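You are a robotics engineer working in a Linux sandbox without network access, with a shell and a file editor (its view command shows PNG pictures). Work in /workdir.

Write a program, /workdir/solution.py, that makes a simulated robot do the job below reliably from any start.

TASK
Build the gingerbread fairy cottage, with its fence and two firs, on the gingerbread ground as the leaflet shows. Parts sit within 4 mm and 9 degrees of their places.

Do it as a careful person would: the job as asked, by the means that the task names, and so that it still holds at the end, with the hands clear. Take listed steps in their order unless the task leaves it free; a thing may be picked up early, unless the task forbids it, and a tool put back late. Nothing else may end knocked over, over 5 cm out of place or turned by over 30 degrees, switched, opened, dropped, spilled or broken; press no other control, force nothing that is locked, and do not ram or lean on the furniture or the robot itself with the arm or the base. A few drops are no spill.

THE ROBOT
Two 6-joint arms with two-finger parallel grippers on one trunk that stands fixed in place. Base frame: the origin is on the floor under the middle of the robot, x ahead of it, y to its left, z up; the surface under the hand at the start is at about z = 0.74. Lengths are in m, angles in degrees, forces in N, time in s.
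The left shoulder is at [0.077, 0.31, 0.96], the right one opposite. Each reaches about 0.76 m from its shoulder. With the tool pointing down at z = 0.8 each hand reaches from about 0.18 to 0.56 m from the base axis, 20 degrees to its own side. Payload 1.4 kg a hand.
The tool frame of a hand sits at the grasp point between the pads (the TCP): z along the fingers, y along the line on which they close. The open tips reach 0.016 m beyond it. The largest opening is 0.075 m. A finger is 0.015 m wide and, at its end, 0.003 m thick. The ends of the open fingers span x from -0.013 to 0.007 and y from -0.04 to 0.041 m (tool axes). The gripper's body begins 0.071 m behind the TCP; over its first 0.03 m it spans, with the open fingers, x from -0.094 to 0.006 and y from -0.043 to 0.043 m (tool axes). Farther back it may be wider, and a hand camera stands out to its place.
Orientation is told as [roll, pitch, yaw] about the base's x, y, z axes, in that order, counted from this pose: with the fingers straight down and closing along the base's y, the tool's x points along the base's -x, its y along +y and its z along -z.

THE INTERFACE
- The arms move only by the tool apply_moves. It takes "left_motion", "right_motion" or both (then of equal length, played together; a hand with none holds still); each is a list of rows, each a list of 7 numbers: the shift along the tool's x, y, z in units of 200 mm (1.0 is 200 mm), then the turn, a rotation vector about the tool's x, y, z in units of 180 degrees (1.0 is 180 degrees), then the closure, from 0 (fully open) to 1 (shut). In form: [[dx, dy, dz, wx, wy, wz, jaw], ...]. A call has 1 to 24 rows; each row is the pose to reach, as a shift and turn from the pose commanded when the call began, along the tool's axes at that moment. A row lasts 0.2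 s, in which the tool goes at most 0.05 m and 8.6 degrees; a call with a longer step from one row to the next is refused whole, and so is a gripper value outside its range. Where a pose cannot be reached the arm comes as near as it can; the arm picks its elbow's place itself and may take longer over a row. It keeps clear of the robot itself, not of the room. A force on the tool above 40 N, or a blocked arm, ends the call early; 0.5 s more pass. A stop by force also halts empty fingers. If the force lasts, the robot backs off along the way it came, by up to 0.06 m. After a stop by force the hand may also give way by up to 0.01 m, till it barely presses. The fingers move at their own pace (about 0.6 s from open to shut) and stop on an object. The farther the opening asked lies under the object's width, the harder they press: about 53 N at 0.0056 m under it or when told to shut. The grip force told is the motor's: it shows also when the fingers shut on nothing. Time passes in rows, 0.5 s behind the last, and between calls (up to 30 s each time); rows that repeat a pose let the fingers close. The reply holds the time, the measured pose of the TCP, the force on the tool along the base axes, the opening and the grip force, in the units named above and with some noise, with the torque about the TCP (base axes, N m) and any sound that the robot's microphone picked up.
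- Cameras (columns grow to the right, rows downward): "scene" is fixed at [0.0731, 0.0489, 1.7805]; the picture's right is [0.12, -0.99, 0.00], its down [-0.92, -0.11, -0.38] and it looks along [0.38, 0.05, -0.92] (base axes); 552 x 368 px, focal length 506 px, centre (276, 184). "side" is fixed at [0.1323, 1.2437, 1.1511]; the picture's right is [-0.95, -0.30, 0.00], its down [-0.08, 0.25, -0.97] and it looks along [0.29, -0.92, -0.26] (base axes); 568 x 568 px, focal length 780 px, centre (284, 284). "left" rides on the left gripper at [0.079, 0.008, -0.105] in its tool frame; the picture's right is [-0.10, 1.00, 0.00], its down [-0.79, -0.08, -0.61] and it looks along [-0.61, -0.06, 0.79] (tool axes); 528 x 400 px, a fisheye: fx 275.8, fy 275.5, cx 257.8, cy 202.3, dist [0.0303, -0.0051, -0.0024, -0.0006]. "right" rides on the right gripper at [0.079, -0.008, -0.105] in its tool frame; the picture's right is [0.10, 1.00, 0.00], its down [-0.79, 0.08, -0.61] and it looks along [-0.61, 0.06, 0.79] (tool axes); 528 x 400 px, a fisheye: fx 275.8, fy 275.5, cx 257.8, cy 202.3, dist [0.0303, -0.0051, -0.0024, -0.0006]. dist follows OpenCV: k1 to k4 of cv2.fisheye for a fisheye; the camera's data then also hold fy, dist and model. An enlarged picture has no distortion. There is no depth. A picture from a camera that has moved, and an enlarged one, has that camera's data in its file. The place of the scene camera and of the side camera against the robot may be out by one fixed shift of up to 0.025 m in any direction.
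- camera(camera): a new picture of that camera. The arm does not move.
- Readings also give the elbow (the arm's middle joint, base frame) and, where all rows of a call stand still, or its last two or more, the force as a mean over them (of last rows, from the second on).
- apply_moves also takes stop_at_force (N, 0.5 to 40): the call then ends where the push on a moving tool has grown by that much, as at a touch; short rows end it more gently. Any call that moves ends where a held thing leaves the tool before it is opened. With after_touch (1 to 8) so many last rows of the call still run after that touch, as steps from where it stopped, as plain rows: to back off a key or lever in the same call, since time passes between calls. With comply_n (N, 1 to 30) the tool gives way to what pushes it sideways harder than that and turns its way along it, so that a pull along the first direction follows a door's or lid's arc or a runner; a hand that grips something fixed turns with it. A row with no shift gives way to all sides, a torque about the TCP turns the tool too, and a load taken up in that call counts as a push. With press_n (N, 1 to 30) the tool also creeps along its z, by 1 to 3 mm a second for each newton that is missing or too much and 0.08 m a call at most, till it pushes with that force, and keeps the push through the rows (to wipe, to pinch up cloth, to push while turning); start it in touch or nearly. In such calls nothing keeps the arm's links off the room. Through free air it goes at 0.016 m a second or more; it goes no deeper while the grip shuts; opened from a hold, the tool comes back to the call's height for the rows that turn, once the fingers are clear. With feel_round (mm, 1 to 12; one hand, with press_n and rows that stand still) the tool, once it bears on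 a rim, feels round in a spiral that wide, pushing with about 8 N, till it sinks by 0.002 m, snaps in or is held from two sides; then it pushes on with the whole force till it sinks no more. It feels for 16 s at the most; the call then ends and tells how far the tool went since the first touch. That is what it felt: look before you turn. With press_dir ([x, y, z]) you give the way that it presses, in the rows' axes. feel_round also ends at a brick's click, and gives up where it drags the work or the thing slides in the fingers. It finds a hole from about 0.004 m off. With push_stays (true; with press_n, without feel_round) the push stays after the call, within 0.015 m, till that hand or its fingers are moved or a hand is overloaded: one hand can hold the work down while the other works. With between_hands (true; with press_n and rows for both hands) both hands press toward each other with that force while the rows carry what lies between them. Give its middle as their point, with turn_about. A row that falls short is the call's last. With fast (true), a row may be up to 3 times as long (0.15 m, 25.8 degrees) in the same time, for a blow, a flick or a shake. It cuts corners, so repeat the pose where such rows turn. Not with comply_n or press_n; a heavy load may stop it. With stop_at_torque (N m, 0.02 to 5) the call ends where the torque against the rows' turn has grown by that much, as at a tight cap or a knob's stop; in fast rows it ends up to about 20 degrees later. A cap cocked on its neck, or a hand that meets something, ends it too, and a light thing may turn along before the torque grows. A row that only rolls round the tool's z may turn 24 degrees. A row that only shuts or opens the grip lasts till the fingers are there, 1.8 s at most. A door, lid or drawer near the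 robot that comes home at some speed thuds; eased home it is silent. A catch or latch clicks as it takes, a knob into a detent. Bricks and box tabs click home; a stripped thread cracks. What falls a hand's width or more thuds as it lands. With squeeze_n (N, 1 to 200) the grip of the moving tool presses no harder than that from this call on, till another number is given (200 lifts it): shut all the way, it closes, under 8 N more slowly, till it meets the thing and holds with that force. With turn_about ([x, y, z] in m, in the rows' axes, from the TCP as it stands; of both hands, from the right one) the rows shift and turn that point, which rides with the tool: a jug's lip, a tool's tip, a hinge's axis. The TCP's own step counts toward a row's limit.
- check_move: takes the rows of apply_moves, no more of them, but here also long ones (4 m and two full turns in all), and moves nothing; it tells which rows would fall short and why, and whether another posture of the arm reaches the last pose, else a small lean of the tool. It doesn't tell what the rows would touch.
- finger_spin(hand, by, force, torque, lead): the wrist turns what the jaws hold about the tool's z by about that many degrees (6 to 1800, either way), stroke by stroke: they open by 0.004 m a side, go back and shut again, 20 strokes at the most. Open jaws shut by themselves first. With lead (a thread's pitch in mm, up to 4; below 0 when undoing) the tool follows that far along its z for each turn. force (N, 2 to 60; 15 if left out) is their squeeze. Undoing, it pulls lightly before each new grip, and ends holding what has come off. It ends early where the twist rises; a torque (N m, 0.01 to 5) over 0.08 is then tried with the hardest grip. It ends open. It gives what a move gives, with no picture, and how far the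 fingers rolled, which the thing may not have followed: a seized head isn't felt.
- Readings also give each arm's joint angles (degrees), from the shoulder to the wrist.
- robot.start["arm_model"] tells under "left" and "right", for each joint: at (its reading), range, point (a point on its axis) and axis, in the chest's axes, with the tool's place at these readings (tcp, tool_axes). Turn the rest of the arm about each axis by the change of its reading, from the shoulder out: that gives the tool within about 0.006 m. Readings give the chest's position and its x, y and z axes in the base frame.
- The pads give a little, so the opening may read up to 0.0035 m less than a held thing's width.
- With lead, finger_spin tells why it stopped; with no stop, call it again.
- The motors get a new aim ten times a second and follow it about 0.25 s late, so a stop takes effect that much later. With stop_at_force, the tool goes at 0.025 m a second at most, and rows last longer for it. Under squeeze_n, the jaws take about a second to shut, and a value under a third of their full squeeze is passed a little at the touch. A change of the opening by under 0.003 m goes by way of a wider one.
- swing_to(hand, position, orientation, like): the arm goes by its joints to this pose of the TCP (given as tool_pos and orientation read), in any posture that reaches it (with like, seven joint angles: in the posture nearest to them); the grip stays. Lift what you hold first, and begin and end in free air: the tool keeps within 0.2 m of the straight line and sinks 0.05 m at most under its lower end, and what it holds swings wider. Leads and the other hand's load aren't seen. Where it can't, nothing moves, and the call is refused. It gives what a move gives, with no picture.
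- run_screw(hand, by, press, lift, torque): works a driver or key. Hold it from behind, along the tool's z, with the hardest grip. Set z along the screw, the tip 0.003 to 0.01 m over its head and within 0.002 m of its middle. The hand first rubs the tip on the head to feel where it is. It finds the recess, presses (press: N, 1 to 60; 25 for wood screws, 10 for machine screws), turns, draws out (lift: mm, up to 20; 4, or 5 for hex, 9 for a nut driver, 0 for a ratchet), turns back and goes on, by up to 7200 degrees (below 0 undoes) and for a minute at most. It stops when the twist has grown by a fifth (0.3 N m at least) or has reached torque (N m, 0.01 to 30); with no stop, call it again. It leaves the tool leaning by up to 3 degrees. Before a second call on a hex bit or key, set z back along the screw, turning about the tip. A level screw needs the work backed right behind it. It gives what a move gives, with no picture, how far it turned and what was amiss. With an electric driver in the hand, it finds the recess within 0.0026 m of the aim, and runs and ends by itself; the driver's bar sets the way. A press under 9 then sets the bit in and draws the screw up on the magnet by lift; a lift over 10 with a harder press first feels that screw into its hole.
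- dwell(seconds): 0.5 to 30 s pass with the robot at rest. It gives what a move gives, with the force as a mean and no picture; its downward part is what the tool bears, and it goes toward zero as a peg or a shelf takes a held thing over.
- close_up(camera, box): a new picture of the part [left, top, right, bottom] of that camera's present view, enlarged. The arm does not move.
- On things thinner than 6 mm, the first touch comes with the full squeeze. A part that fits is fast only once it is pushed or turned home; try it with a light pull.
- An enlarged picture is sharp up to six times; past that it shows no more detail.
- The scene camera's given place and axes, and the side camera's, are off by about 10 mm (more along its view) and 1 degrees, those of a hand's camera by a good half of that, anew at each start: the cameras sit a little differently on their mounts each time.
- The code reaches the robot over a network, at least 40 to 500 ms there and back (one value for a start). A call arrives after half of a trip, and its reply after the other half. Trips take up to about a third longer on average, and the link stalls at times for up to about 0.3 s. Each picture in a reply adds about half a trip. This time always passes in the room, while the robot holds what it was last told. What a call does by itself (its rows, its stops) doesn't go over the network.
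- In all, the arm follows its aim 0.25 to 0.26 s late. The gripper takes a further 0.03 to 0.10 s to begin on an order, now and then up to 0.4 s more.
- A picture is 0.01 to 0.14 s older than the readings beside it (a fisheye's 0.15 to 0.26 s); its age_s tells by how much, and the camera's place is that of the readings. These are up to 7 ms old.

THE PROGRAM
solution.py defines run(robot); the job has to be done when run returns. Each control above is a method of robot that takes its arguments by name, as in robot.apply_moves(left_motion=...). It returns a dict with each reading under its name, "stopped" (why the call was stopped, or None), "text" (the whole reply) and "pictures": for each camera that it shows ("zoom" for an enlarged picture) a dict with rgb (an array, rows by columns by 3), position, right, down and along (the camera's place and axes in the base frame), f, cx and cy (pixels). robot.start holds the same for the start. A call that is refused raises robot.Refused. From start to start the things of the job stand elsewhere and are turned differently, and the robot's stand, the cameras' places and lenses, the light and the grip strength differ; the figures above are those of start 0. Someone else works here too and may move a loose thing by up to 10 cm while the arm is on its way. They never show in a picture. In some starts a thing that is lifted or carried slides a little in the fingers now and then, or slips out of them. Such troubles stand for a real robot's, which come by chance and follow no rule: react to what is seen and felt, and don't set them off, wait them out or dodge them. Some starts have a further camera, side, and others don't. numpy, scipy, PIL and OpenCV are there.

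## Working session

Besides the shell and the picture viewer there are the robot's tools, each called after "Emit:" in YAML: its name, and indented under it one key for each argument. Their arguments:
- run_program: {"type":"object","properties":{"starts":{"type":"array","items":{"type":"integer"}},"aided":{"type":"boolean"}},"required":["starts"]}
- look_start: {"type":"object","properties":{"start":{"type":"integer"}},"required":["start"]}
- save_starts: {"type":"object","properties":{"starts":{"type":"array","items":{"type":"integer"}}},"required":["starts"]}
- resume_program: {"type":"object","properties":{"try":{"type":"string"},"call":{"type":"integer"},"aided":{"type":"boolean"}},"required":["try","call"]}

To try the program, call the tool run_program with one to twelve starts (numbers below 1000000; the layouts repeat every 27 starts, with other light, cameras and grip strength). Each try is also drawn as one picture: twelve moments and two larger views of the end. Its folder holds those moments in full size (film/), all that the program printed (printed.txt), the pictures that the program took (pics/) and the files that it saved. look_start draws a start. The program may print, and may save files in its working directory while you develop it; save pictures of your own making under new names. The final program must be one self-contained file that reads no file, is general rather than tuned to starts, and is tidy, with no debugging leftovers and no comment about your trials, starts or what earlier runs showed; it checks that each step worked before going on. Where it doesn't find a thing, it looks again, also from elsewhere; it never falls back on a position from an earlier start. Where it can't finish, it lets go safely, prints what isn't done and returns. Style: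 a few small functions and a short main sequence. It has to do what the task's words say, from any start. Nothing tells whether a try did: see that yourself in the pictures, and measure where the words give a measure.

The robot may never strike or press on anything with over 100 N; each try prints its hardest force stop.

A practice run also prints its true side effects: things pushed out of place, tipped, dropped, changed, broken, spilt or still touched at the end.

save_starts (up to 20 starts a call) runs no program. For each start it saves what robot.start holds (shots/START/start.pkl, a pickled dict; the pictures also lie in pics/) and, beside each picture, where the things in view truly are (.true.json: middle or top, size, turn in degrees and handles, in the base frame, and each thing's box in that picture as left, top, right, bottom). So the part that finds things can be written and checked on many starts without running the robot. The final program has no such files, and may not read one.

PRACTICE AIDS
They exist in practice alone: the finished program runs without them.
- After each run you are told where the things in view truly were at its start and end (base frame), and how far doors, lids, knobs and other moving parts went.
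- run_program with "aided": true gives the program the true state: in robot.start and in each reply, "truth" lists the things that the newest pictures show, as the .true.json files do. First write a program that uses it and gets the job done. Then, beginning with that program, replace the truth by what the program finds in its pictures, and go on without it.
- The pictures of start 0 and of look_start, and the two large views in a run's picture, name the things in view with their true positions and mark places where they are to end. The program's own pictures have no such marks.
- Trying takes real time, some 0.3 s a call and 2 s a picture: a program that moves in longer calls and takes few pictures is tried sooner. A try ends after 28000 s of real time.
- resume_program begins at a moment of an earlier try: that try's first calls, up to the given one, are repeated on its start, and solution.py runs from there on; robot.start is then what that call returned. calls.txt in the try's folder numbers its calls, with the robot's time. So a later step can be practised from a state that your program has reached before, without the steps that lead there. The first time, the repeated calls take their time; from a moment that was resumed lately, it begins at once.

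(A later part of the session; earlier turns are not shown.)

```bash
cd /workdir; cat src/30_vision.py src/65_find.py
```

```text
# ---------------------------------------------------------------- measuring in pictures

# log(red / green) and log(green / blue) of each material under neutral light, and how far they may stray
COLOURS = dict(ginger=(0.42, 0.42, 0.16), red=(0.73, 0.16, 0.22), fir=(-0.25, 0.49, 0.14), lawn=(-0.07, 0.52, 0.14),
               cocoa=(0.33, 0.18, 0.12), wafer=(0.2, 0.47, 0.11))
DENTED = dict(COLOURS, red=(0.64, 0.19, 0.24), fir=(-0.17, 0.44, 0.18))  # the same once fingers have left their mark
FIRM = np.zeros(3)  # the squash of a thing that no hand has gripped


class View:
    """An undistorted picture with the pose of its camera, and the hands and other things that may hide something."""

    def __init__(self, picture, T, target, hands=(), colours=COLOURS, cast=(0, 0)):
        self.T, self.f, self.centre = T, float(picture["f"]), np.float32([picture["cx"], picture["cy"]])
        self.range, self.colours = norm(target - T[:3, 3]), colours
        self.hands = self.blockers = list(hands)
        rgb = cv2.GaussianBlur(np.float32(picture["rgb"]), (0, 0), 0.8)
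        red, green, blue = cv2.split(np.log(rgb + 3))
        self.layers = cv2.merge([red - green - float(cast[0]), green - blue - float(cast[1]), green / 2, np.log(rgb[..., 2] + 30)])

    def pixels(self, seen):
        """Where points of the camera's frame show."""
        return self.centre + self.f * seen[..., :2] / np.maximum(seen[..., 2:], 1)


def sample(image, pixels):
    pixels = np.float32(pixels)
    return cv2.remap(image, pixels[..., 0], pixels[..., 1], cv2.INTER_LINEAR)


def likeness(layers, colour):
    """From 0 to 1, how well a colour matches a material."""
    *wanted, leeway = colour
    return 1 / (1 + (norm(layers[..., :2] - np.float32(wanted)) / leeway) ** 4)


def in_sight(eye, points, blockers):
    """Which points no blocker hides. A blocker is a shape with its pose."""
    free = np.ones(len(points), bool)
    for shape, T in blockers:
        local = put(inv(T), np.r_[points, [eye]])
        start, way, length = local[:-1], unit(local[-1] - local[:-1]), norm(local[-1] - local[:-1]) - 35
        nearest = np.einsum("ni,ni->n", shape.middle - start, way)
        near = np.nonzero(free & (norm(start + nearest[:, None] * way - shape.middle) < shape.radius))[0]
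        steps = (nearest[near, None] + np.arange(-shape.radius, shape.radius, 5)).clip(3, length[near, None])
        free[near] = shape.distance(start[near, None] + steps[..., None] * way[near, None]).min(1) > -1
    return free


def features(shape, T, eye, blockers, every=1):
    """The icing and the outlines that show from the eye: (is icing, colour, rows of place, direction, outward).

    Left out are outlines with icing in front of them, and a foot that may stand in a rack.
    """
    local = put(inv(T), eye[None])[0]
    facing = np.einsum("ni,ni->n", shape.icing[:, 2], unit(local - shape.icing[:, 0]))
    groups = [(True, shape.prisms[0].colour, shape.icing[facing > 0.2][::every])]
    beads = shape.icing[facing > -0.02, 0][::every] - local
    for prism, edges in zip(shape.prisms, shape.edges):
        outline = edges[np.einsum("nki,ni->nk", edges[:, 2:], local - edges[:, 0]).prod(1) < 0][::every]
        rays = outline[:, 0] - local
        depth = unit(rays) @ beads.T
        outline = outline[~np.any((norm(beads) ** 2 - depth ** 2 < 2 ** 2) & (depth < norm(rays)[:, None]), 1)]
        groups.append((False, prism.colour, np.concatenate([outline[:, :2], outline[:, 2:].sum(1, keepdims=True)], 1)))
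    points = put(T, np.concatenate([rows[:, 0] for _, _, rows in groups]))
    standing = put(T, shape.cloud)[:, 2].max() > LAWN + 25
    free = in_sight(eye, points, blockers) & (points[:, 2] > (RACK + 1) * standing)
    shares = np.split(free, np.cumsum([len(rows) for _, _, rows in groups]))
    return [(icing, colour, rows[share]) for (icing, colour, rows), share in zip(groups, shares) if share.any()]


def insight(shape, T, eye, blockers, target, radius):
    """What a picture of a ball of space would tell from the eye about a pose, as an information matrix."""
    total, (local, middle) = np.zeros((6, 6)), put(inv(T), np.array([eye, target]))
    for icing, _, rows in features(shape, T, eye, blockers, every=4):
        rows = rows[norm(np.cross(unit(rows[:, 0] - local), middle - local)) < radius]
        across = unit(np.cross(rows[:, 1], local - rows[:, 0]))
        J = np.c_[across, np.cross(rows[:, 0] - shape.middle, across) / shape.radius]
        total += J.T @ J * (1 if icing else 0.4)
    return total * 300 / norm(local - shape.middle)


def trace(view, seen, icing, colour, rows, reach):
    """Seeks each feature across its line, up to reach from where the pose seen from the camera puts it.

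    Gives rows of the place on the shape, the line's normal in the picture and the pixel found,
    and how many features lie in the picture at all.
    """
    place = put(seen, rows[:, 0])
    pixel, ahead, outward = (view.pixels(place + step) for step in
                             (0, rows[:, 1] @ seen[:3, :3].T, rows[:, 2] @ seen[:3, :3].T))
    normal = unit(ahead - pixel) @ np.array([[0, 1], [-1, 0]])
    normal *= np.where(np.einsum("ni,ni->n", normal, outward - pixel) < 0, -1, 1)[:, None]
    shown = np.all((pixel > 4) & (pixel < np.array(view.layers.shape[1::-1]) - 5), 1)
    if not shown.any():
        return np.zeros((0, 7)), 0
    rows, pixel, normal = rows[shown], pixel[shown], normal[shown]
    step = max(0.25 * view.f / np.median(place[:, 2]), 0.4)  # pixels for a quarter of a mm
    span = 8 if icing else 5
    count = round(4 * reach) + span
    offsets = np.arange(-count, count + 1) * step
    profile = sample(view.layers, pixel[:, None] + offsets[:, None] * normal[:, None])
    match = likeness(profile, view.colours[colour])
    before, here, after = np.s_[:, :-2 * span], np.s_[:, span:-span], np.s_[:, 2 * span:]
    if icing:
        bright = gaussian_filter1d(profile[..., 3], 2, axis=1)
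        gate = (bright[here] - np.maximum(bright[before], bright[after])) * np.maximum(match[before], match[after]) / 0.3
        strength = bright[here]
    else:
        strength = norm(gaussian_filter1d(profile[..., :3], 1.5, axis=1, order=1))[here]
        gate = match[before] - match[after] / (1 + (norm(profile[before] - profile[after]) / 0.45) ** 4)
    peak = (strength[:, 1:-1] >= strength[:, :-2]) & (strength[:, 1:-1] > strength[:, 2:]) & (gate[:, 1:-1] > 0.3)
    offsets = offsets[span:-span]
    merit = peak * np.minimum(gate[:, 1:-1], 1) * (2 - np.abs(offsets[1:-1]) / offsets[-1])
    found = np.nonzero(peak.any(1))[0]
    best = merit[found].argmax(1) + 1
    a, b, c = (strength[found, best + k] for k in (-1, 0, 1))
    offset = offsets[best] + step * 0.5 * (a - c) / (a - 2 * b + c)
    return np.c_[rows[found, 0], normal[found], pixel[found] + offset[:, None] * normal[found]], len(rows)


def misses(view, seen, traced):
    """By how many mm the traced features miss, and how that changes with the thing's pose and size and the camera's pose."""
    place, normal = put(seen, traced[:, :3]), traced[:, 3:5]
    miss = np.einsum("ni,ni->n", view.pixels(place) - traced[:, 5:], normal) * place[:, 2] / view.f
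    slope = np.c_[normal, -np.einsum("ni,ni->n", normal, place[:, :2]) / place[:, 2]]
    own, point = slope @ unit(seen[:3, :3].T).T, traced[:, :3] * norm(seen[:3, :3].T)
    return miss, np.c_[own, np.radians(np.cross(point, own)), own * point, -slope, -np.radians(np.cross(place, slope))]


def fit(things, views, reaches=(5, 4, 3, 2, 1.5, 1, 1)):
    """Adjusts things and cameras together until the shapes lie on the pictures; the last camera stays as it is.

    things: for each its shape, its presumed pose, how far that may be off (six numbers, own axes)
    and by what share it may be squashed along each axis. Each picture's blur may shift all outlines a little.
    Gives the poses, and for each thing and view the share of its features that agree.
    """
    shapes, count = [thing[0] for thing in things], len(things)
    poses = presumed = np.array([thing[1] for thing in things] + [view.T for view in views])
    doubts = np.full((len(poses), 9), 1e-4)
    doubts[:count] += [np.r_[off, squash] for _, _, off, squash in things]
    extra = usual = -0.5 * doubts[:, 6:]  # the strain of a thing, the blur of a picture
    doubts[count:-1, :6], doubts[count:, 6] = (1.5, 1.5, 1.5, 0.3, 0.3, 0.3), 0.2
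    groups = [(k, count + j, group) for k, shape in enumerate(shapes) for j, view in enumerate(views)
              for group in features(shape, poses[k], view.T[:3, 3], [*zip(shapes, poses), *view.blockers])]

    def seen(k, j):
        return views[j - count], inv(poses[j]) @ poses[k] * np.exp([*extra[k], 0])

    for reach in reaches:
        traces = [(k, j, not group[0], *trace(*seen(k, j), *group, reach)) for k, j, group in groups]
        for _ in range(3):
            H, g = np.diag(doubts.ravel() ** -2), (np.c_[gap(presumed, poses), extra - usual] / doubts ** 2).ravel()
            agree, shown = np.zeros((count, len(views))), np.full((count, len(views)), 20.0)
            for k, j, outline, traced, number in traces:
                miss, J = misses(*seen(k, j), traced)
                miss, J = miss + outline * extra[j, 0], np.c_[J, np.full(len(J), outline)]
                at, weighted = np.r_[9 * k:9 * k + 9, 9 * j:9 * j + 7], J.T * (2 / (1 + (miss / (0.35 * reach)) ** 2) ** 2)
                H[np.ix_(at, at)] += weighted @ J
                g[at] += weighted @ miss
                agree[k, j - count] += np.sum(np.abs(miss) < 0.6)
                shown[k, j - count] += number
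            change = -np.linalg.solve(H, g).reshape(-1, 9)
            poses, extra = poses @ nudge(change[:, :6]), extra + change[:, 6:]
    return poses[:count], agree / shown


# ---------------------------------------------------------------- seeking in pictures

def unexplained(view):
    """A mask of the pixels that no blocker covers."""
    mask = np.ones(view.layers.shape[:2], np.uint8)
    for shape, T in view.blockers:
        for cover in shape.covers:
            seen = put(inv(view.T) @ T, cover)
            if seen[:, 2].min() > 20:
                cv2.fillPoly(mask, [np.int32(view.pixels(seen))], 0)
    return cv2.erode(mask, np.ones((3, 3), np.uint8))


def hints(view, shape):
    """Maps of a picture for a shape's probes (its material, its second material, icing), and its pixels to the mm."""
    scale = view.f / view.range
    kernel = np.ones((2 * round(2 * scale) + 3,) * 2, np.uint8)
    lines = cv2.morphologyEx(view.layers[..., 3], cv2.MORPH_TOPHAT, kernel)
    maps = [likeness(view.layers, view.colours[prism.colour]) for prism in (shape.prisms[0], shape.prisms[-1])]
    maps[0] = cv2.morphologyEx(maps[0], cv2.MORPH_CLOSE, kernel)
    maps.append((lines / 0.35).clip(0, 1) * maps[0])
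    return cv2.merge(maps) * unexplained(view)[..., None], scale


def guesses(view, shape, rests, count=30000):
    """Poses that put a point of the shape on a pixel of its colour; rests are its poses but for place and heading."""
    rows, columns = np.nonzero(hints(view, shape)[0][..., 0] > 0.6)
    if len(rows) < 30:
        return np.zeros((0, 4, 4))
    rays = lifted((np.c_[columns, rows] - view.centre)[RANDOM.integers(len(rows), size=count)] / view.f, 1) @ view.T[:3, :3].T
    poses = spin(Z, RANDOM.uniform(0, 360, count)) @ RANDOM.choice(rests, count)
    points = put(poses, RANDOM.choice(shape.probes[shape.probes[:, 3] > 0, :3], (count, 1)))[:, 0]
    poses[:, :3, 3] += view.T[:3, 3] + rays * (points[:, 2:] - view.T[2, 3]) / np.minimum(rays[:, 2:], -0.1) - points
    return poses


def rating(shape, poses, views, maps, every):
    """How well the shape's probes, in each of the poses, match the pictures."""
    points, weights = shape.probes[::every, :3], shape.probes[::every, 3:] * every
    total = np.zeros(len(poses))
    for view, image in zip(views, maps):
        for first in range(0, len(poses), 2000):
            seen = np.float32(inv(view.T) @ poses[first:first + 2000])
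            seen[np.einsum("ni,ni->n", seen[:, :3, 2], seen[:, :3, 3]) > 0, :, 2] *= -1  # the face towards the camera
            found = sample(image, view.pixels(put(seen, points)))
            total[first:first + 2000] += found.reshape(len(seen), -1) @ weights.ravel()
    return total / len(views)


def seek(shape, poses, spread, views):
    """The best few poses that can be bred from the given ones, varied by spread along their own axes."""
    sharp = [hints(view, shape) for view in views]
    for blur, rounds in (3, ((7, 1500, 0), (2, 200, 1), (2, 100, 0.6))), (1, ((1, 60, 0.5), (1, 30, 0.3), (1, 6, 0.15))):
        maps = [cv2.GaussianBlur(image, (0, 0), blur * scale) for image, scale in sharp]
        for every, keep, scale in rounds:
            if scale:
                changes = nudge(RANDOM.normal(size=(1500 // len(poses) + 1, len(poses), 6)) * spread * scale)
                poses = np.r_[poses, (poses @ changes).reshape(-1, 4, 4)]
            poses = poses[np.argsort(-rating(shape, poses, views, maps, every))]
            cells = np.round(put(poses, shape.middle[None])[:, 0] / 12)
            _, firsts = np.unique(cells, axis=0, return_index=True)
            poses = poses[np.union1d(np.sort(firsts)[:keep // 2], np.arange(min(keep // 2, len(poses))))]
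    return poses, rating(shape, poses, views, maps, 1)


# ---------------------------------------------------------------- finding and measuring the parts

PATCHES = [(560, 400), (330, 500), (330, 250), (540, -230), (330, -130), (560, -30), (560, 170), (330, -380), (560, -450)]


def masked(room, views, but=()):
    for view in views:
        view.blockers = view.hands + room.blockers(but)
    return views


def rests(shape, fallen=False):
    """The ways in which a loose thing rests: lying on the table, a board or the lawn, standing in a rack, or as it fell."""
    if shape is GROUND:
        return np.array([shift(z=LAWN)])
    if shape is ROLL:
        poses = [shift(z=z + 6.5) @ UPRIGHT for z in (TABLE, TABLE + 8, LAWN)]
    else:
        poses = [shift(z=z + 3.5) for z in (TABLE, TABLE + 8, LAWN)] + [shift(z=RACKED) @ UPRIGHT] * (0 if shape is ROOF else 4)
    if not fallen:
        return np.array(poses)
    tilted = spin(X, RANDOM.uniform(0, 70, 700) + 90 * (shape is ROLL)) @ spin(Z, RANDOM.uniform(0, 360, 700))
    tilted[:, 2, 3] = RANDOM.choice((TABLE, RACK), 700) - put(tilted, shape.cloud)[..., 2].min(1)
    return np.r_[poses * 70, tilted]


def best_pose(shape, poses, views):
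    """The best pose bred from the given ones, with its rating and its agreement."""
    if not len(poses):
        return None, 0, 0
    poses, ratings = seek(shape, poses, np.full(6, 3.0), views)
    (T,), agreement = fit([(shape, poses[0], [4] * 6, FIRM)], views, reaches=(4, 3, 2, 1.5, 1))
    return T, ratings[0], agreement.mean()


def overlaps(room, shape, T):
    """Whether a pose fills the same space as a part that is known."""
    return any(np.mean(part.shape.distance(put(inv(part.T) @ T, shape.cloud)) < 1) > 0.15 for part in room.known())


def identify(room, arm, wanted, lead, overview):
    """Looks closer at a lead, and notes which of the wanted parts it is. Tells if it is any."""
    rivals = {part.shape: part for part in wanted if part.T is None and part.shape.colour == lead.shape.colour}
    views, radius = [overview], lead.shape.radius + 35
    for least in 0.45, 0.42, 0.38:
        vantage(room, arm, [lead], lead.centre, radius, [view.T[:3, 3] for view in views[-1:]])
        views, results = masked(room, [views[-1], snap(room, arm, lead.centre, radius)]), []
        for shape, part in rivals.items():
            poses = guesses(views[-1], shape, rests(shape, room.handled))
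            poses = np.r_[poses[norm(put(poses, shape.middle[None])[:, 0] - lead.centre) < 50], [lead.T] * 20]
            T, rating, agreement = best_pose(shape, poses, views)
            results.append((rating * (not overlaps(room, shape, T)), agreement, part, T))
        rating, agreement, part, T = max(results, key=lambda result: result[0] * result[1])
        if rating * agreement > least and agreement > 0.4:
            room.found(part, T)
            return True
        if rating < 0.7:
            break
        lead = Part(part.shape, T)
    return False


def follow_leads(room, arm, wanted, overview, least):
    """Looks closer at whatever in the overview resembles a wanted part with at least that rating and agreement."""
    for shape in dict.fromkeys(part.shape for part in wanted):
        mistaken = []
        while any(part.T is None and part.shape is shape for part in wanted) and len(mistaken) < 3:
            overview.blockers = overview.hands + room.blockers() + mistaken
            T, *merits = best_pose(shape, guesses(overview, shape, rests(shape, room.handled)), [overview])
            if np.any(np.less(merits, least)):
                break
            if not identify(room, arm, wanted, Part(shape, T), overview):
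                mistaken.append((shape, T))


def search(room, wanted, patches):
    """Looks over the patches of the table, each time round from another side and less choosily, until all are found."""
    for heading, least in (0, (0.8, 0.3)), (60, (0.7, 0.15)), (-60, (0.6, 0)):
        for x, y in patches:
            arm = room.free_arm(y)
            with contextlib.suppress(Trouble):
                follow_leads(room, arm, wanted, overlook(room, arm, np.array([x, y, LAWN]), 200, heading), least)
            if all(part.T is not None for part in wanted):
                return
    raise Trouble("not to be found: " + ", ".join(part.shape.name for part in wanted if part.T is None))


def level(T):
    """The pose of the ground, made to lie flat on the table."""
    return shift(T[0, 3], T[1, 3], LAWN) @ spin(Z, np.degrees(np.arctan2(T[1, 0], T[0, 0])))


def doubt(part):
    """How far a part may be from where it is presumed, along and about its own axes."""
    return (6, 6, 2, 0.12, 0.12, 3) if part.shape is GROUND else (6, 6, 6, 4, 4, 4)


def seek_nearby(part, views):
    """A fresh guess at a part's pose. The icing round the ground's slots also fits one line off, so that is tried as well."""
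    middle, spread = pose(part.shape.middle), (25, 25, 2, 1, 1, 4) if part.shape is GROUND else 9
    about = part.T @ middle @ nudge(RANDOM.normal(size=(20000, 6)) * spread) @ inv(middle)
    T = seek(part.shape, about, np.full(6, 3.0), views)[0][0]
    if part.shape is not GROUND:
        return T
    rivals = [level(T), *level(part.T) @ pose(grid((0, 12, -12), (0, 12, -12), (0,)))]
    return max(rivals, key=lambda T: fit([(GROUND, T, doubt(part), FIRM)], views, reaches=(5, 4, 3, 2, 1))[1].sum())


def measure(room, parts, views):
    """Fits the parts, with the ground last, to the views as the last camera sees them. Tells if all agree.

    What agrees poorly is sought anew nearby. The ground has to agree well for that, as its like slots half fit one another.
    """
    poses, views = [level(part.T) if part is room.ground else part.T for part in parts], masked(room, views, but=parts)
    results = []
    for again in True, False:
        fitted, agreement = fit([(part.shape, T, doubt(part), part.squash) for part, T in zip(parts, poses)], views)
        second, best = np.sort(agreement)[:, -2:].T[[0, -1]]
        if min(best) > 0.4 and min(second) > 0.2:
            results.append((agreement.sum(), fitted))
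        doubted = (best < [0.62 if part is room.ground else 0.4 for part in parts]) | (second < 0.2)
        if not (again and doubted.any()):
            break
        poses = [seek_nearby(part, views) if poor else T for part, T, poor in zip(parts, poses, doubted)]
    for part, T in zip(parts[::-1], max(results, key=lambda result: result[0])[1][::-1]) if results else ():
        room.found(part, T)
    return bool(results)


def scene(room, part):
    """The middle and the radius of a ball that takes in a part over its place, and enough of the ground."""
    lower = 45 * (part.shape is ROLL)
    return (part.centre + put(room.ground.T @ part.place, part.shape.middle[None])[0]) / 2 - lower * Z, part.shape.radius + 46 + lower


def examine(room, arm, parts, views, least=1, wanted=lambda: True):
    """Measures the parts in at least so many views; the arm adds pictures from new places until they show what is wanted."""
    while not (len(views) >= least and measure(room, parts, views) and wanted()):
        if len(views) == least + 2:
            return False
        target, radius = scene(room, parts[0]) if len(parts) > 1 else (parts[0].centre, parts[0].shape.radius + 23)
        vantage(room, arm, parts, target, radius, [view.T[:3, 3] for view in views])
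        views.insert(0, snap(room, arm, target, radius))
    return True


def locate_ground(room):
    """Measures the ground, and looks for it if it has been moved. Gives the views that show it."""
    arm, views = room.free_arm(room.ground.T[1, 3]), []
    if examine(room, arm, [room.ground], views):
        return views
    for heading in 0, 60, -60, 30, -30:
        view = overlook(room, arm, room.ground.T[:3, 3], 240, heading)
        seen = sight_ground(room, view, None)
        if seen is not None:
            room.found(room.ground, view.T @ seen)
            return [view]
    raise Trouble("the ground is not to be found")


def search_again(room, part):
    """Searches for a part that is not where it was, and for the loose ones round it, which may have gone with it."""
    spot = part.centre[:2]
    last = {other: other.T for other in room.known() if other is part or
            not other.built and not room.holder(other) and norm(other.centre[:2] - spot) < 190}
    for other in last:
        other.T = None
    with contextlib.suppress(Trouble):
        search(room, list(last), sorted([tuple(spot)] + PATCHES, key=lambda patch: norm(patch - spot)))
    missing = [other for other in last if other.T is None]
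    for other in missing:
        other.T = last[other]
    if part in missing:
        raise Trouble(f"the {part.shape.name} is not to be found")


def locate(room, part):
    """Measures a part that no hand holds, with the ground if it stands on it. Gives the views that show it."""
    for again in False, True:
        if again:
            search_again(room, part)
        on_ground = norm(part.centre - put(room.ground.T @ part.place, part.shape.middle[None])[0]) < 35
        parts, views = [part] + [room.ground] * bool(on_ground), []
        arm = room.free_arm(part.centre[1])
        if examine(room, arm, parts, views, least=len(parts)):
            if on_ground and not seated(room, part):  # a second opinion, before a hand is laid on the cottage
                examine(room, arm, parts, views, least=len(views) + 1)
            return views
    raise Trouble(f"the {part.shape.name} cannot be made out")


def marble(room, spot):
    """Points on the marble boards round a spot of the table; they are bluer than the wood, and about as bright."""
    view = overlook(room, room.free_arm(spot[1]), spot, 200, 0)
    points = spot + grid(range(-70, 151, 8), range(-170, 171, 8), (0,))
    layers = sample(cv2.GaussianBlur(view.layers, (0, 0), 3), view.pixels(put(inv(view.T), points))[None])[0]
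    shown = (layers[:, 2] > np.percentile(layers[:, 2], 70) - 0.2) & in_sight(view.T[:3, 3], points, view.hands + room.blockers())
    warmth = layers[shown, :2].sum(1)
    return points[shown][warmth < np.percentile(warmth, 70) - 0.24]


def points_on(parts):
    return np.concatenate([put(part.T, thin(part.shape.cloud, 60)) for part in parts] + [np.zeros((0, 3))])


def survey(room):
    """Finds all the parts, and notes the racks, the boards and how far the table is sure to reach."""
    search(room, room.parts, PATCHES)
    room.fence_off_leaflet()
    everything = points_on([room.ground, *room.parts])[:, :2]
    room.table = everything.min(0), everything.max(0)
    room.racks = points_on(part for part in room.parts if part.shape not in (ROOF, ROLL))
    room.boards = points_on(part for part in room.parts if part.shape in (ROOF, ROLL) and not part.on_table)
    for side in 1, -1:
        with contextlib.suppress(Trouble):
            room.boards = np.r_[room.boards, marble(room, np.array([room.table[0][0] + 90, room.ground.T[1, 3] + 200 * side, TABLE + 8]))]
    room.handled = True
```

```bash
cd /workdir; cat src/60_look.py; cat lg mk.sh build.sh; cat dev/rec.py dev/log.py dev/resume.py; ls -la runs/036_start29 | head -50
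```

```text
# ---------------------------------------------------------------- looking

def snap(room, arm, target, radius):
    picture, hands = arm.photo(target, radius), [(hand(round(each.width)), each.T) for each in room.arms]
    return View(picture, arm.T @ arm.mount, target, hands, DENTED if room.handled else COLOURS, arm.cast)


def rows_between(q, others):
    """Roughly how many rows the way between postures takes."""
    return np.abs((others - q) / (5, 5, 6, 8, 8, 8)).max(-1)


def free_stands(room, arm, target, near, far, count=120):
    """Postures that see the target and are clear of everything, the nearest first, with the camera's places."""
    for farther in 1, 1.4, 2:
        q, eyes = room.stands(arm, target, near, far * farther)
        order = np.argsort(rows_between(arm.q, q) + RANDOM.exponential(12, len(q)))[:round(count * farther ** 2)]
        order = order[room.clearance(arm, q[order], room.obstacles(arm)) > 25] if len(q) else order
        if len(order):
            return q[order], eyes[order]
    raise Trouble(f"the {arm.name} camera finds no place to look from")


def overlook(room, arm, target, radius, heading):
    """A picture of a patch of the table, steeply from above and as nearly as can be along the heading."""
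    q, eyes = free_stands(room, arm, target, 1.5 * radius, 2.3 * radius, 300)
    astray = np.degrees(np.arccos(unit(eyes - target) @ (spin(Z, heading) @ spin(Y, -35))[:3, 2]))
    room.travel(arm, q[np.argmax(norm(eyes - target) / radius * 20 - astray - rows_between(arm.q, q) / 3)], rest=1)
    return snap(room, arm, target, radius)


def vantage(room, arm, parts, target, radius, eyes_before=()):
    """Moves the camera to where it tells most about the parts, beyond what earlier pictures tell."""
    q, eyes = free_stands(room, arm, target, max(170, 2.2 * radius), max(330, 3.5 * radius), 200)
    other = room.other(arm)
    blockers = room.blockers(but=parts) + [(part.shape, part.T) for part in parts] + [(other.hand, other.T)]
    told = np.array([[insight(part.shape, part.T, eye, blockers, target, radius) for part in parts] for eye in [*eyes_before, *thin(eyes, 45)]])
    merit = np.linalg.slogdet(0.3 * np.eye(6) + told[:len(eyes_before)].sum(0) + told[len(eyes_before):])[1].sum(1)
    q = thin(q, 45)
    room.travel(arm, q[np.argmax(merit - 0.04 * rows_between(arm.q, q))], rest=1)


def calibrate(room, sightings):
    """Finds the ground's pose, and each arm's joint offsets, camera mount and base, that explain the sightings."""
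    first = room.ground.T
    usual = np.r_[0, 0.6, np.zeros(14), -0.55, 0]
    leeway = np.r_[0.7, 0.5, 0.6, 4, 3, 3.5, 5, 5, 9, 0.5, 0.5, 0.5, 20, 10, 5, 0.5, 0.4, 0.1]

    def errors(numbers):
        T = room.ground.T = first @ nudge(numbers[36:])
        rows = [numbers[:36], [(T[2, 3] - LAWN) / 0.5], T[:2, 2] / 0.002]
        for arm, own in zip(room.arms, usual + leeway * numbers[:36].reshape(2, 18)):
            foot = shift(60, 300 * arm.side, 960)
            arm.offset, arm.mount, arm.base = own[:6], arm.told_mount @ nudge(own[6:12]), foot @ nudge(own[12:]) @ inv(foot)
            rows.append((arm.tool(REST) - arm.told(REST))[:3, 3] / 6)
            if sightings[arm]:
                q, seen = map(np.array, zip(*sightings[arm]))
                rows.append((gap(T, arm.tool(q) @ arm.mount @ seen) / np.repeat([0.7, 0.15], 3)).ravel())
        return np.concatenate(rows)

    errors(least_squares(errors, np.zeros(42), loss="soft_l1", f_scale=2).x)


def glimpse(robot):
    """Roughly where the fixed camera sees the ground; failing that, the middle of the table."""
    middle, picture = np.array([460, 50, LAWN]), robot.camera(camera="scene")["pictures"]["scene"]
    view = View(picture, camera_pose(picture), middle)
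    T, rating, _ = best_pose(GROUND, guesses(view, GROUND, rests(GROUND)), [view])
    return np.r_[T[:2, 3], LAWN] if rating > 0.6 else middle


def sight_ground(room, view, rough):
    """The ground's pose in the camera's frame, or None. rough is how unsure it is, from 0 to 1, or None for anywhere."""
    best, seen = 0.5, None
    for _ in range(3):
        if room.ground.T is None or rough is None:
            poses = guesses(view, GROUND, rests(GROUND))
        else:
            poses = room.ground.T @ nudge(RANDOM.normal(size=(8000, 6)) * (30, 30, 10, 2, 2, 3) * rough)
        for T in seek(GROUND, poses, np.array([6, 6, 10, 2, 2, 3]), [view])[0][:2] if len(poses) and best < 0.65 else ():
            (T,), agreement = fit([(GROUND, T, (30, 30, 30, 6, 6, 6), FIRM)], [view], reaches=(8, 6, 4, 3, 2, 1.5, 1, 1))
            if agreement.min() > best:
                best, seen = agreement.min(), inv(view.T) @ T
    return seen


def colour_cast(view, seen):
    """How the lawn's colour differs from the usual, in a view that shows the ground at the pose seen."""
    layers = sample(view.layers, view.pixels(put(seen, grid(range(-120, 121, 10), range(-80, 81, 10), (0,))))[None])[0]
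    return np.median(layers[likeness(layers, COLOURS["lawn"]) > 0.1, :2], 0) - COLOURS["lawn"][:2]


def learn_arms(room, lead):
    """Finds the ground, and from how it looks in several postures learns where the hands and cameras truly are, and how they see."""
    sightings = {arm: [] for arm in room.arms}
    for arm in room.arms:
        for look in range(20):
            target = lead + RANDOM.normal(size=3) * (12, 12, 0) * look if room.ground.T is None else room.ground.T[:3, 3]
            rough = 0.4 if sightings[arm] else 1
            q, _ = free_stands(room, arm, target, 280, 420, 300)
            novelty = np.min([norm((q - old) * (1, 1, 1, 1, 1, 0.6)) for old, _ in sightings[arm] + [(arm.q, 0)]], 0)
            room.travel(arm, q[np.argmax(novelty * bool(look) - rows_between(arm.q, q))], rest=1)
            view = snap(room, arm, target, 160 + 50 * rough)
            seen = sight_ground(room, view, rough)
            if seen is not None:
                sightings[arm].append((arm.q, seen))
                arm.cast += colour_cast(view, seen)
                room.ground.T = view.T @ seen if room.ground.T is None else room.ground.T
                calibrate(room, sightings)
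                room.fence_off_leaflet()
            if len(sightings[arm]) == 6:
                break
        else:
            raise Trouble("the ground is not to be found")
        room.park(arm)


#!/bin/bash
# lg run [from-pattern]
sed -n "/${2:-STATE surveyed}/,\$p" /workdir/runs/$1/log.txt | sed 's/cpu *[0-9]* //; s/  */ /g; s/\[ /[/g; s/ \]/]/g; s/-0\. /0 /g; s/\. / /g' | cut -c1-${3:-150}
#!/bin/bash
cd /workdir; ./build.sh dev/rec.py dev/log.py "$@"; cd dev; python3 smoke.py 2>&1 | tail -5
#!/bin/bash
# build.sh [dev appendix...] : main.py = src/*.py ; solution.py = main.py (+ appendix)
cd /workdir; cat src/*.py > main.py
if [ "$1" = none ]; then exit; fi
cat main.py $@ > solution.py

# ======== development only
import pickle, time, os, traceback
LOG = []
class Spy:
    def __init__(s, robot):
        s.robot = robot; s.start = robot.start; s.Refused = robot.Refused; s.truth = {}; s.n = 0; s.t = 0; s.wait = 0; s.last = robot.start
        s.f = open('calls.pkl', 'wb'); s.note(robot.start, 'start', {})
    def note(s, r, name, kw):
        d = {k: v for k, v in r.items() if k != 'pictures'}
        d['pictures'] = {k: {**p, 'rgb': cv2.imencode('.png', np.uint8(p['rgb']))[1]} for k, p in r.get('pictures', {}).items()}
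        pickle.dump((name, kw, d), s.f); s.f.flush(); s.t = r.get('t', s.t)
        if 'truth' in r: s.truth = r['truth']
        if 'left_width' in r: s.last = r
    def __getattr__(s, name):
        def call(**kw):
            r = getattr(s.robot, name)(**kw); s.n += 1; s.note(r, name, kw); return r
        return call
def truth_pose(t):
    n = t['name']; c = np.array(t['centre']) * 1e3; yaw = t.get('yaw', 0)
    if 'ground' in n: return GROUND, pose((c[0], c[1], LAWN)) @ spin(Z, yaw)
    if 'roof' in n and 'board' not in n: return ROOF, pose(c - (0, 0, 9)) @ spin(Z, yaw)
    if 'roll' in n: return ROLL, pose(c) @ spin(Z, yaw) @ spin(X, 90)
    for key, shape in (('doorway', DOORWAY_GABLE), ('window', WINDOW_GABLE), ('wall', WALL), ('cottage door', DOOR), ('fence', FENCE), ('forked', FORK), ('pointed', POINT)):
        if key in n: return shape, pose(c) @ spin(Z, yaw) @ spin(X, 90 - t['tilt']) @ pose(-shape.middle)
    return None, None
import sys
np.set_printoptions(precision=1, suppress=True, linewidth=200)
_log = open('log.txt', 'w'); _ms = open('meas.pkl', 'wb'); SPY = None; ROOM = None
def L(*a): print(f'{SPY.n:4d} {SPY.t:6.0f} cpu{time.process_time():4.0f}', *a, file=_log, flush=True)
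def wrap(owner, name, after):
    old = owner[name] if isinstance(owner, dict) else getattr(owner, name)
    def new(*a, **k):
        try: r = old(*a, **k)
        except Trouble as e: L(name, 'TROUBLE', e); raise
        after(r, *a, **k); return r
    owner.__setitem__(name, new) if isinstance(owner, dict) else setattr(owner, name, new)
G_ = globals()
def state(room):
    return dict(arms=[{k: getattr(a, k) for k in ('offset', 'cast', 'base', 'mount', 'told_mount', 'aim', 'q', 'opening', 'width', 'grasp', 'lens')} for a in room.arms],
                loads=[room.parts.index(a.load) if a.load else None for a in room.arms], ground=room.ground.T, parts=[{k: v for k, v in vars(p).items() if k not in ('shape', 'th')} for p in room.parts], colours=room.handled, leaflet=room.leaflet, racks=room.racks, boards=room.boards, table=room.table)
def restore(room, s):
    for a, d, k in zip(room.arms, s['arms'], s['loads']): a.__dict__.update(d); a.load = None if k is None else room.parts[k]
    room.ground.T, room.leaflet = s['ground'], s['leaflet']
    room.handled = s['colours'] is True or isinstance(s['colours'], dict) and s['colours'] == DENTED
    for p, e in zip(room.parts, s['parts']): vars(p).update(e)
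    if 'table' in s: room.racks, room.boards, room.table = s['racks'], s['boards'], s['table']
    elif room.parts[0].T is not None:
        room.racks = points_on(Part(next(p.shape for p in room.parts if p.shape.name == n), T) for n, T in s['racks']); e = points_on([room.ground, *room.parts])[:, :2]; e = np.r_[e, room.racks[:, :2]]; room.table = e.min(0), e.max(0)
def keep(room, tag): L('STATE', tag); pickle.dump(state(room), open(f'state{SPY.n}.pkl', 'wb'))
def _snap(v, room, arm, *a): v.call = SPY.n; v.truth = SPY.truth
wrap(G_, 'snap', _snap)
_LASTFIT = [None]
wrap(G_, 'fit', lambda r, *a, **k: _LASTFIT.__setitem__(0, r))
_measure = measure
def measure(room, parts, views, **k):
    before = [p.T for p in parts]; ok = _measure(room, parts, views, **k); ag = _LASTFIT[0][1]
    L('measure', ok, [v.call for v in views], *[f'{p.shape.name} {np.array2string(a, precision=2)} moved {gap(b @ pose(p.shape.middle), p.T @ pose(p.shape.middle))}' for p, b, a in zip(parts, before, ag)])
    pickle.dump(dict(n=SPY.n, ok=ok, names=[p.shape.name for p in parts], before=before, squash=[p.squash for p in parts], after=[p.T for p in parts], views=[(v.call, v.T, v.range, [(getattr(s, 'name', None) or s.opening, T) for s, T in v.blockers]) for v in views]), _ms); _ms.flush()
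    return ok
wrap(G_, 'best_pose', lambda r, shape, poses, views: r[1] > 0.8 and r[2] > .25 and L(' pose', shape.name, [getattr(v, 'call', 0) for v in views], put(r[0], shape.middle[None])[0], f'{r[1]:.2f} {r[2]:.2f}'))
wrap(G_, 'identify', lambda r, room, arm, wanted, lead, views: L('identify', lead.shape.name, r, 'left', sum(p.T is None for p in wanted)))
def _plan(h, room, part, *a, **k):
    if room is not ROOM: return
    t = ''
    while isinstance(h, Hold): g = h.grip; t += f' {h.arm.name} w{g.width:.0f} tips {put(g.T, np.array([[0, 0, 16]]))[0]} z {np.array2string(g.T[:3, 2], precision=2)} cost {h.cost:.1f};'; h = h.then
    L('plan', part.shape.name, t)
wrap(G_, 'plan', _plan)
wrap(Arm, 'stroke', lambda r, arm, start, end, beyond, trim: L(f'  stroke passed {r[0]:.1f} sq {arm.width:.1f}/{arm.squeeze:.0f}', 'load' if arm.load else 'tool', gap(end @ inv(arm.grasp), arm.load.T) if arm.load else gap(end, arm.T), 'F', SPY.last[arm.name + '_contact_force']))
for _n in ('push_home', 'start_in', 'lay_on'):
    wrap(G_, _n, lambda r, *a, _n=_n: (lambda arm, part, goal, *_: L('  ' + _n, r, gap(goal, part.T), 'F', SPY.last[arm.name + '_contact_force']))(*a[_n == 'start_in':]))
def _seated(r, room, part):
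    off = offset(room, part, part.shape.middle)
    if norm(off[:3]) < 60: L('seated', part.shape.name, r, off)
wrap(G_, 'seated', _seated)
wrap(G_, 'straighten', lambda r, room, part, v: L('straightened', part.shape.name))
wrap(G_, 'best_pull', lambda r, room: L('pull', r, room.ground.T[:2, 3], round(np.degrees(np.arctan2(room.ground.T[1, 0], room.ground.T[0, 0])))))
wrap(G_, 'bring_near', lambda r, room: keep(room, 'drawn'))
wrap(G_, 'tow', lambda r, room, riders, ways, pull, v: L('towed', riders[0].shape.name, pull, riders[0].centre, [a.q - a.aim for a in room.arms]))
wrap(G_, 'let_go', lambda r, room, arm, g: L('  let_go', arm.name, round(arm.opening)))
for _n in ('approach', 'meeting', 'vantage', 'locate_ground', 'search_again', 'set_down'): wrap(G_, _n, lambda *a, **k: None)
def true_errors():
    things = [(t, *truth_pose(t)) for t in SPY.truth or ()]; G = [T for t, s, T in things if s is GROUND]; out = []
    for t, s, T in things if G else ():
        if s is None or s is GROUND: continue
        c = put(inv(G[0]), np.array([t['centre']]) * 1e3)[0]
        off = min((c - put(p, s.middle[None])[0] for step in LEAFLET for sh, p, _ in step if sh is s), key=norm)
        if norm(off) < 40: out.append(f"{s.name[:4]}{np.array2string(off, precision=0)}t{t['tilt']}")
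    return ' '.join(out)
wrap(G_, 'carry_in', lambda r, room, part, *a, **k: L('TRUE', true_errors()))
wrap(G_, 'build', lambda r, room, part, **k: keep(room, ('checked ' if k else 'built ') + part.shape.name))
wrap(Arm, 'clasp', lambda r, arm, w, f: L(f'  clasp {w:.0f} -> {arm.width:.1f}', SPY.last[arm.name + '_finger_force']))
wrap(G_, 'survey', lambda r, room: keep(room, 'surveyed'))
wrap(G_, 'learn_arms', lambda r, room, lead: (keep(room, 'learnt'), L([a.cast.round(2).tolist() for a in room.arms], [(a.offset, gap(a.told_mount, a.mount)) for a in room.arms])))
_init = Room.__init__
def _roominit(self, robot):
    global ROOM
    _init(self, robot); ROOM = self
Room.__init__ = _roominit
_run = run
def run(robot):
    global SPY
    SPY = Spy(robot)
    try: _run(SPY)
    except Enough: pass
    except Exception: traceback.print_exc(file=sys.stdout)
    L('end'); print(f'end t={SPY.t:.0f} calls={SPY.n} cpu={time.process_time():.0f} built={sum(p.built for p in ROOM.parts)}', true_errors())
class Enough(Exception): pass
MAXT = [9]; _print = print
def print(*a, **k):
    _print(*a, **k)
    if 'trying again' in str(a[0]):
        L('RETRY', *a); MAXT[0] -= 1
        if not MAXT[0]: raise Enough
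_s = pickle.load(open(f'/workdir/runs/{RESUME[0]}/state{RESUME[1]}.pkl', 'rb'))
_first = pickle.load(open(f'/workdir/runs/{RESUME[0]}/calls.pkl', 'rb'))[2]
_init2 = Room.__init__
def _init3(self, robot):
    robot.n = RESUME[1]
    robot.start = {**_first, **robot.start, 'truth': _first.get('truth'), 'pictures': {n: a['lens'] for n, a in zip(('left', 'right'), _s['arms'])}}
    _init2(self, robot); restore(self, _s)
Room.__init__ = _init3
def learn_arms(room, lead): pass
def glimpse(robot): pass
if _s['parts'][0]['T'] is not None:
    def survey(room): pass
if _s['parts'][0]['place'] is not None:
    def allot(room): pass
    def bring_near(room): pass
    for _p in _s['parts']:
        _p['place'] = next(pl for st in LEAFLET for _, pl, _ in st if np.allclose(pl, _p['place']))
total 36912
drwxr-xr-x   2 agent agent    4096 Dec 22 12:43 .
drwxr-xr-x 101 agent agent    4096 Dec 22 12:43 ..
-rw-r--r--   1 agent agent   35116 Jan  1  1970 calls.txt
-rw-r--r--   1 agent agent 1499675 Jan  1  1970 film.png
-rw-r--r--   1 agent agent   54267 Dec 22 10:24 log.txt
-rw-r--r--   1 agent agent  629719 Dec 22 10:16 meas.pkl
-rw-r--r--   1 agent agent     805 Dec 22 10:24 printed.txt
-rw-r--r--   1 agent agent  109230 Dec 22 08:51 solution.py
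-rw-r--r--   1 agent agent 1310342 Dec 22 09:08 state145.pkl
-rw-r--r--   1 agent agent 1310665 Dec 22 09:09 state170.pkl
-rw-r--r--   1 agent agent 1310714 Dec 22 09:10 state196.pkl
-rw-r--r--   1 agent agent 1310714 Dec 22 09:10 state200.pkl
-rw-r--r--   1 agent agent 1310714 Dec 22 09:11 state204.pkl
-rw-r--r--   1 agent agent 1310756 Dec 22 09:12 state238.pkl
-rw-r--r--   1 agent agent 1310756 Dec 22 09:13 state243.pkl
-rw-r--r--   1 agent agent 1310756 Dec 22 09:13 state247.pkl
-rw-r--r--   1 agent agent 1310805 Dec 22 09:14 state277.pkl
-rw-r--r--   1 agent agent 1311006 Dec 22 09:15 state304.pkl
-rw-r--r--   1 agent agent 1282735 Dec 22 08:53 state32.pkl
-rw-r--r--   1 agent agent 1310900 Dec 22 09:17 state332.pkl
-rw-r--r--   1 agent agent 1311055 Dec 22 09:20 state366.pkl
-rw-r--r--   1 agent agent 1311055 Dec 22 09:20 state370.pkl
-rw-r--r--   1 agent agent 1311055 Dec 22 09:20 state374.pkl
-rw-r--r--   1 agent agent 1311104 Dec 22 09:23 state402.pkl
-rw-r--r--   1 agent agent 1311104 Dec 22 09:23 state406.pkl
-rw-r--r--   1 agent agent 1311153 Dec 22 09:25 state430.pkl
-rw-r--r--   1 agent agent 1311153 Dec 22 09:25 state434.pkl
-rw-r--r--   1 agent agent 1311202 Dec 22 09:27 state460.pkl
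-rw-r--r--   1 agent agent 1311251 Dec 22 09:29 state486.pkl
-rw-r--r--   1 agent agent 1311300 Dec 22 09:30 state512.pkl
-rw-r--r--   1 agent agent 1311300 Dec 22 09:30 state518.pkl
-rw-r--r--   1 agent agent 1311194 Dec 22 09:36 state594.pkl
-rw-r--r--   1 agent agent 1308282 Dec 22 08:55 state84.pkl
-rw-r--r--   1 agent agent 1311349 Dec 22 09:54 state928.pkl
-rw-r--r--   1 agent agent 1311349 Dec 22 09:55 state934.pkl
```

```bash
cd /workdir; ./lg 036_start29 " 486 .*STATE" 190 | head -90; cat runs/036_start29/printed.txt
```

```text
 486 1144 STATE built forked fir half
 488 1150 measure True [488] forked fir half [0.61] moved [-2.8 -0.8 1.6 -0.2 0.6 -0.5]
 488 1150 plan forked fir half right w38 tips [0 62.1 -3.4] z [0 -0.95 -0.31] cost 0.7;
 491 1157 measure True [488, 491] forked fir half [0.61 0.58] moved [0.1 1 -0.8 0.2 0 0.]
 494 1163 stroke passed 1.7 sq 50.2/0 tool [1.1 0.7 1.5 0.1 0 -0.1] F [0.3, -0.3, 1.5]
 495 1167 clasp 38 -> 38.2 5.9
 500 1176 measure True [499, 500] forked fir half [0.56 0.4] moved [0.3 1.5 -7.8 -4.1 -0.2 -0.] ground [0.66 0.59] moved [1.3 -1 -1.3 0 0 0.1]
 502 1185 stroke passed 3.1 sq 38.2/6 load [-0.9 -3.1 0.4 -0.2 0.3 -0.] F [-0.6, -0.8, 0.2]
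 503 1186 start_in True [-0.5 8.9 -0.2 0.1 -0.3 2.2] F [-3.3, -4.3, 1.4]
 504 1189 push_home True [1.7 1.6 -2.4 0.4 -0.2 0.2] F [-0.6, -0.3, 1.8]
 506 1189 measure True [505, 506] forked fir half [0.45 0.41] moved [-0.2 -0.4 0.2 -2.3 -0.2 -0.2] ground [0.58 0.64] moved [-1.5 0.6 -0.4 0 0 -0.2]
 506 1189 seated forked fir half True [-0.3 1.1 -1.3 -2.1 -0.3 -0.1]
 506 1189 seated forked fir half True [-0.3 1.1 -1.3 -2.1 -0.3 -0.1]
 510 1196 let_go right 45
 512 1196 measure True [511, 512] forked fir half [0.46 0.45] moved [-2 0.3 1 1.5 0 -0.] ground [0.62 0.66] moved [1.5 -1 0.7 0 0 0.2]
 512 1196 seated forked fir half True [-1 0.8 0.3 -0.7 -0.5 -0.1]
 512 1196 TRUE door[0 -1 0.]t1 wind[0 0 0.]t0 door[1 0 0.]t0 fenc[1 -1 0.]t0 wall[0 1 0.]t0 fork[1 -1 0.]t0 wall[1 0 0.]t0 fork[1 -1 0.]t0 roof[1 -2 1.]t45 roof[-2 -1 1.]t45 ridg[0 0 0.]t11
 512 1196 STATE built forked fir half
 516 1204 measure False [516, 514] forked fir half [0.32 0.36] moved [0 0 0 0 0 -0.] ground [0.71 0.64] moved [0 0 0 0 0 -0.]
 518 1211 measure True [518, 516, 514] forked fir half [0.59 0.32 0.35] moved [2.6 1 -1.6 -1.1 0.1 -0.1] ground [0.65 0.71 0.65] moved [-3.7 -2.2 1.2 -0.1 -0.1 0.]
 518 1211 seated forked fir half True [-1.9 0.3 0 -0.2 -0.2 -0.2]
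 518 1211 seated forked fir half True [-1.9 0.3 0 -0.2 -0.2 -0.2]
 518 1211 seated forked fir half True [-1.9 0.3 0 -0.2 -0.2 -0.2]
 518 1211 STATE checked forked fir half
 520 1216 measure True [520] pointed fir half [0.68] moved [4.7 1.4 0.6 0.3 0.3 -0.]
 520 1216 plan pointed fir half 
 520 1216 plan pointed fir half right w38 tips [0 51.5 -4.8] z [0 -0.89 -0.45] cost 21.5; left w7 tips [-4.5 30.5 0.] z [1 0 0.] cost 15.6; right w38 tips [0 49 0.] z [0 -1 0.] cost 2.2;
 520 1216 plan pointed fir half left w38 tips [0 49.3 1.8] z [0 -0.99 0.16] cost 1.0;
 522 1231 measure True [522] pointed fir half [0.61] moved [-3 0.6 -0.3 0 -0.6 -0.2]
 522 1231 plan pointed fir half right w38 tips [0 51.5 -4.8] z [0 -0.89 -0.45] cost 21.5; left w7 tips [-4.5 30.5 0.] z [1 0 0.] cost 15.6; right w38 tips [0 49 0.] z [0 -1 0.] cost 2.2;
 522 1231 plan pointed fir half 
 522 1231 plan pointed fir half left w38 tips [0 49.3 1.8] z [0 -0.99 0.16] cost 1.3;
 525 1251 measure True [522, 525] pointed fir half [0.64 0.75] moved [0.4 1.3 1.4 -0.2 0.3 0.3]
 528 1257 stroke passed 1.7 sq 49.9/0 tool [1.2 -0.7 1.3 0.1 0.1 -0.1] F [-1.2, -2.6, -0.8]
 529 1260 clasp 38 -> 38.0 5.7
 534 1270 measure True [534, 532] pointed fir half [0.58 0.8] moved [0.2 -0.1 -0.2 4.5 -0.3 0.]
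 536 1276 measure True [534, 532, 536] pointed fir half [0.57 0.81 0.47] moved [1.8 0.5 0.4 0.1 -0.1 0.2]
 539 1282 stroke passed 0.8 sq 18.3/0 tool [0.2 0.6 0.8 0.1 0 -0.1] F [-0.9, 0.4, 0.2]
 540 1286 clasp 7 -> 5.1 7.9
 544 1292 let_go right 45
 549 1304 measure True [549, 547] pointed fir half [0.75 0.53] moved [-2 -1.5 0.3 -0.1 0.5 -0.4]
 551 1308 measure True [549, 547, 551] pointed fir half [0.76 0.54 0.48] moved [1.1 -0.4 0 0.3 0.2 0.2]
 554 1314 stroke passed 1.3 sq 50.3/0 tool [-1.5 -0.3 1.3 -0.1 0.1 -0.] F [-0.4, 0.3, 0.5]
 555 1317 clasp 38 -> 38.8 7.9
 559 1323 let_go left 50
 564 1336 measure True [563, 564] pointed fir half [0.51 0.69] moved [-0.2 1.1 -1.4 -0.1 -0.6 -0.4] ground [0.7 0.64] moved [3.5 3.5 -0.7 0.1 0.1 -0.1]
 566 1342 stroke passed 5.5 sq 38.5/5 load [0.1 -5.5 0 -0.1 0.1 -0.1] F [0.5, -0.3, 0.3]
 566 1342 start_in True [0.1 66.5 0 -0.1 0.1 -0.1] F [0.5, -0.3, 0.3]
 572 1356 push_home True [0.7 0.9 -0.1 -0.1 0.1 0.1] F [-0.8, -1.2, 1.8]
 574 1356 measure False [573, 574] pointed fir half [0.06 0.08] moved [0 0 0 0 0 -0.] ground [0.6 0.54] moved [0 0 0 0 0 0.]
 576 1360 measure False [576, 573, 574] pointed fir half [0.07 0.12 0.04] moved [0 0 0 0 0 -0.] ground [0.43 0.62 0.53] moved [0 0 0 0 0 0.]
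 578 1367 measure False [578, 576, 573, 574] pointed fir half [0.09 0.02 0.13 0.02] moved [0 0 0 0 0 -0.] ground [0.59 0.43 0.6 0.54] moved [0 0 0 0 0 0.]
 578 1367 seated pointed fir half True [0.6 0.9 -0.1 -0.1 0.1 0.1]
 582 1380 let_go right 46
 584 1380 measure False [583, 584] pointed fir half [0.09 0.13] moved [0 0 0 0 0 -0.] ground [0.52 0.57] moved [0 0 0 0 0 0.]
 586 1388 measure False [586, 583, 584] pointed fir half [0.24 0.02 0.2] moved [0 0 0 0 0 -0.] ground [0.62 0.51 0.56] moved [0 0 0 0 0 0.]
 588 1393 measure False [588, 586, 583, 584] pointed fir half [0.01 0.08 0.02 0.03] moved [0 0 0 0 0 -0.] ground [0.42 0.64 0.53 0.55] moved [0 0 0 0 0 0.]
 588 1393 TRUE door[0 -1 0.]t1 wind[0 0 0.]t0 door[1 0 0.]t0 fenc[1 -1 0.]t0 wall[0 1 0.]t0 fork[1 -1 0.]t0 poin[1 -1 0.]t0 wall[1 0 0.]t0 fork[1 -2 0.]t0 roof[1 -2 1.]t45 roof[-2 -1 1.]t45 
 590 1399 measure True [590] ground [0.64] moved [-0.6 -0.3 2.3 0.1 0 0.3]
 594 1410 measure True [594, 592] pointed fir half [0.35 0.44] moved [2.4 -0.4 0.3 0.5 0.3 -0.3] ground [0.54 0.55] moved [0.7 -2.4 -1.7 -0.1 0 -0.]
 594 1410 seated pointed fir half True [0.6 0 0.1 0.5 0.1 -0.2]
 594 1410 seated pointed fir half True [0.6 0 0.1 0.5 0.1 -0.2]
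 594 1410 seated pointed fir half True [0.6 0 0.1 0.5 0.1 -0.2]
 594 1410 STATE checked pointed fir half
 594 1410 TRUE door[0 -1 0.]t1 wind[0 0 0.]t0 door[1 0 0.]t0 fenc[1 -1 0.]t0 wall[0 1 0.]t0 fork[1 -1 0.]t0 poin[1 -1 0.]t0 wall[1 0 0.]t0 fork[1 -2 0.]t0 roof[1 -2 1.]t45 roof[-2 -1 1.]t45 
 597 1421 measure True [597] ground [0.67] moved [-5.6 2 -1.5 0.1 -0.1 -0.2]
 599 1425 measure False [599] pointed fir half [0.08] moved [0 0 0 0 0 0.]
 602 1434 measure False [602, 599] pointed fir half [0.06 0.07] moved [0 0 0 0 0 0.]
 604 1438 measure False [604, 602, 599] pointed fir half [0.1 0.08 0.06] moved [0 0 0 0 0 0.]
 606 1442 pose pointed fir half [606] [264.1 113.7 786.5] 0.91 0.30
 612 1455 identify pointed fir half False left 1
 658 1542 identify pointed fir half False left 1
 664 1556 identify pointed fir half False left 1
 668 1564 identify pointed fir half False left 1
 676 1580 identify pointed fir half False left 1
 682 1593 identify pointed fir half False left 1
 688 1604 identify pointed fir half False left 1
 696 1623 pose pointed fir half [694, 696] [262.3 54.4 728.8] 0.80 0.29
 696 1623 identify pointed fir half False left 1
 700 1632 identify pointed fir half False left 1
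 706 1645 identify pointed fir half False left 1
 710 1653 identify pointed fir half False left 1
 712 1658 identify pointed fir half False left 1
 714 1663 identify pointed fir half False left 1
 726 1690 identify pointed fir half False left 1
 732 1705 identify pointed fir half False left 1
 734 1708 identify pointed fir half False left 1
 738 1717 identify pointed fir half False left 1
 742 1724 search_again TROUBLE the pointed fir half is not to be found
 742 1724 RETRY the pointed fir half is not to be found; trying again
something is in the way of the fingers at the ground; trying again
the left arm is at the end of its reach; trying again
the pointed fir half is not to be found; trying again
the pointed fir half is no longer where it was; trying again
the pointed fir half is not to be found; trying again
the right arm refused: it found no way there; nothing moved; trying again
the pointed fir half is not to be found; trying again
the pointed fir half is not to be found; trying again
the pointed fir half is not to be found; trying again
end t=3403 calls=1482 cpu=1023 built=12 door[-0. -0.  0.]t0 wind[0. 1. 0.]t1 door[1. 0. 0.]t0 fenc[ 1. -1.  0.]t0 wall[1. 1. 0.]t0 fork[0. 0. 0.]t0 poin[0. 1. 0.]t0 wall[2. 0. 0.]t0 fork[ 1. -2.  0.]t0 poin[ 3. -1.  0.]t3 roof[1. 0. 1.]t45 roof[-2. -0.  1.]t45 ridg[0. 1. 0.]t11
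```

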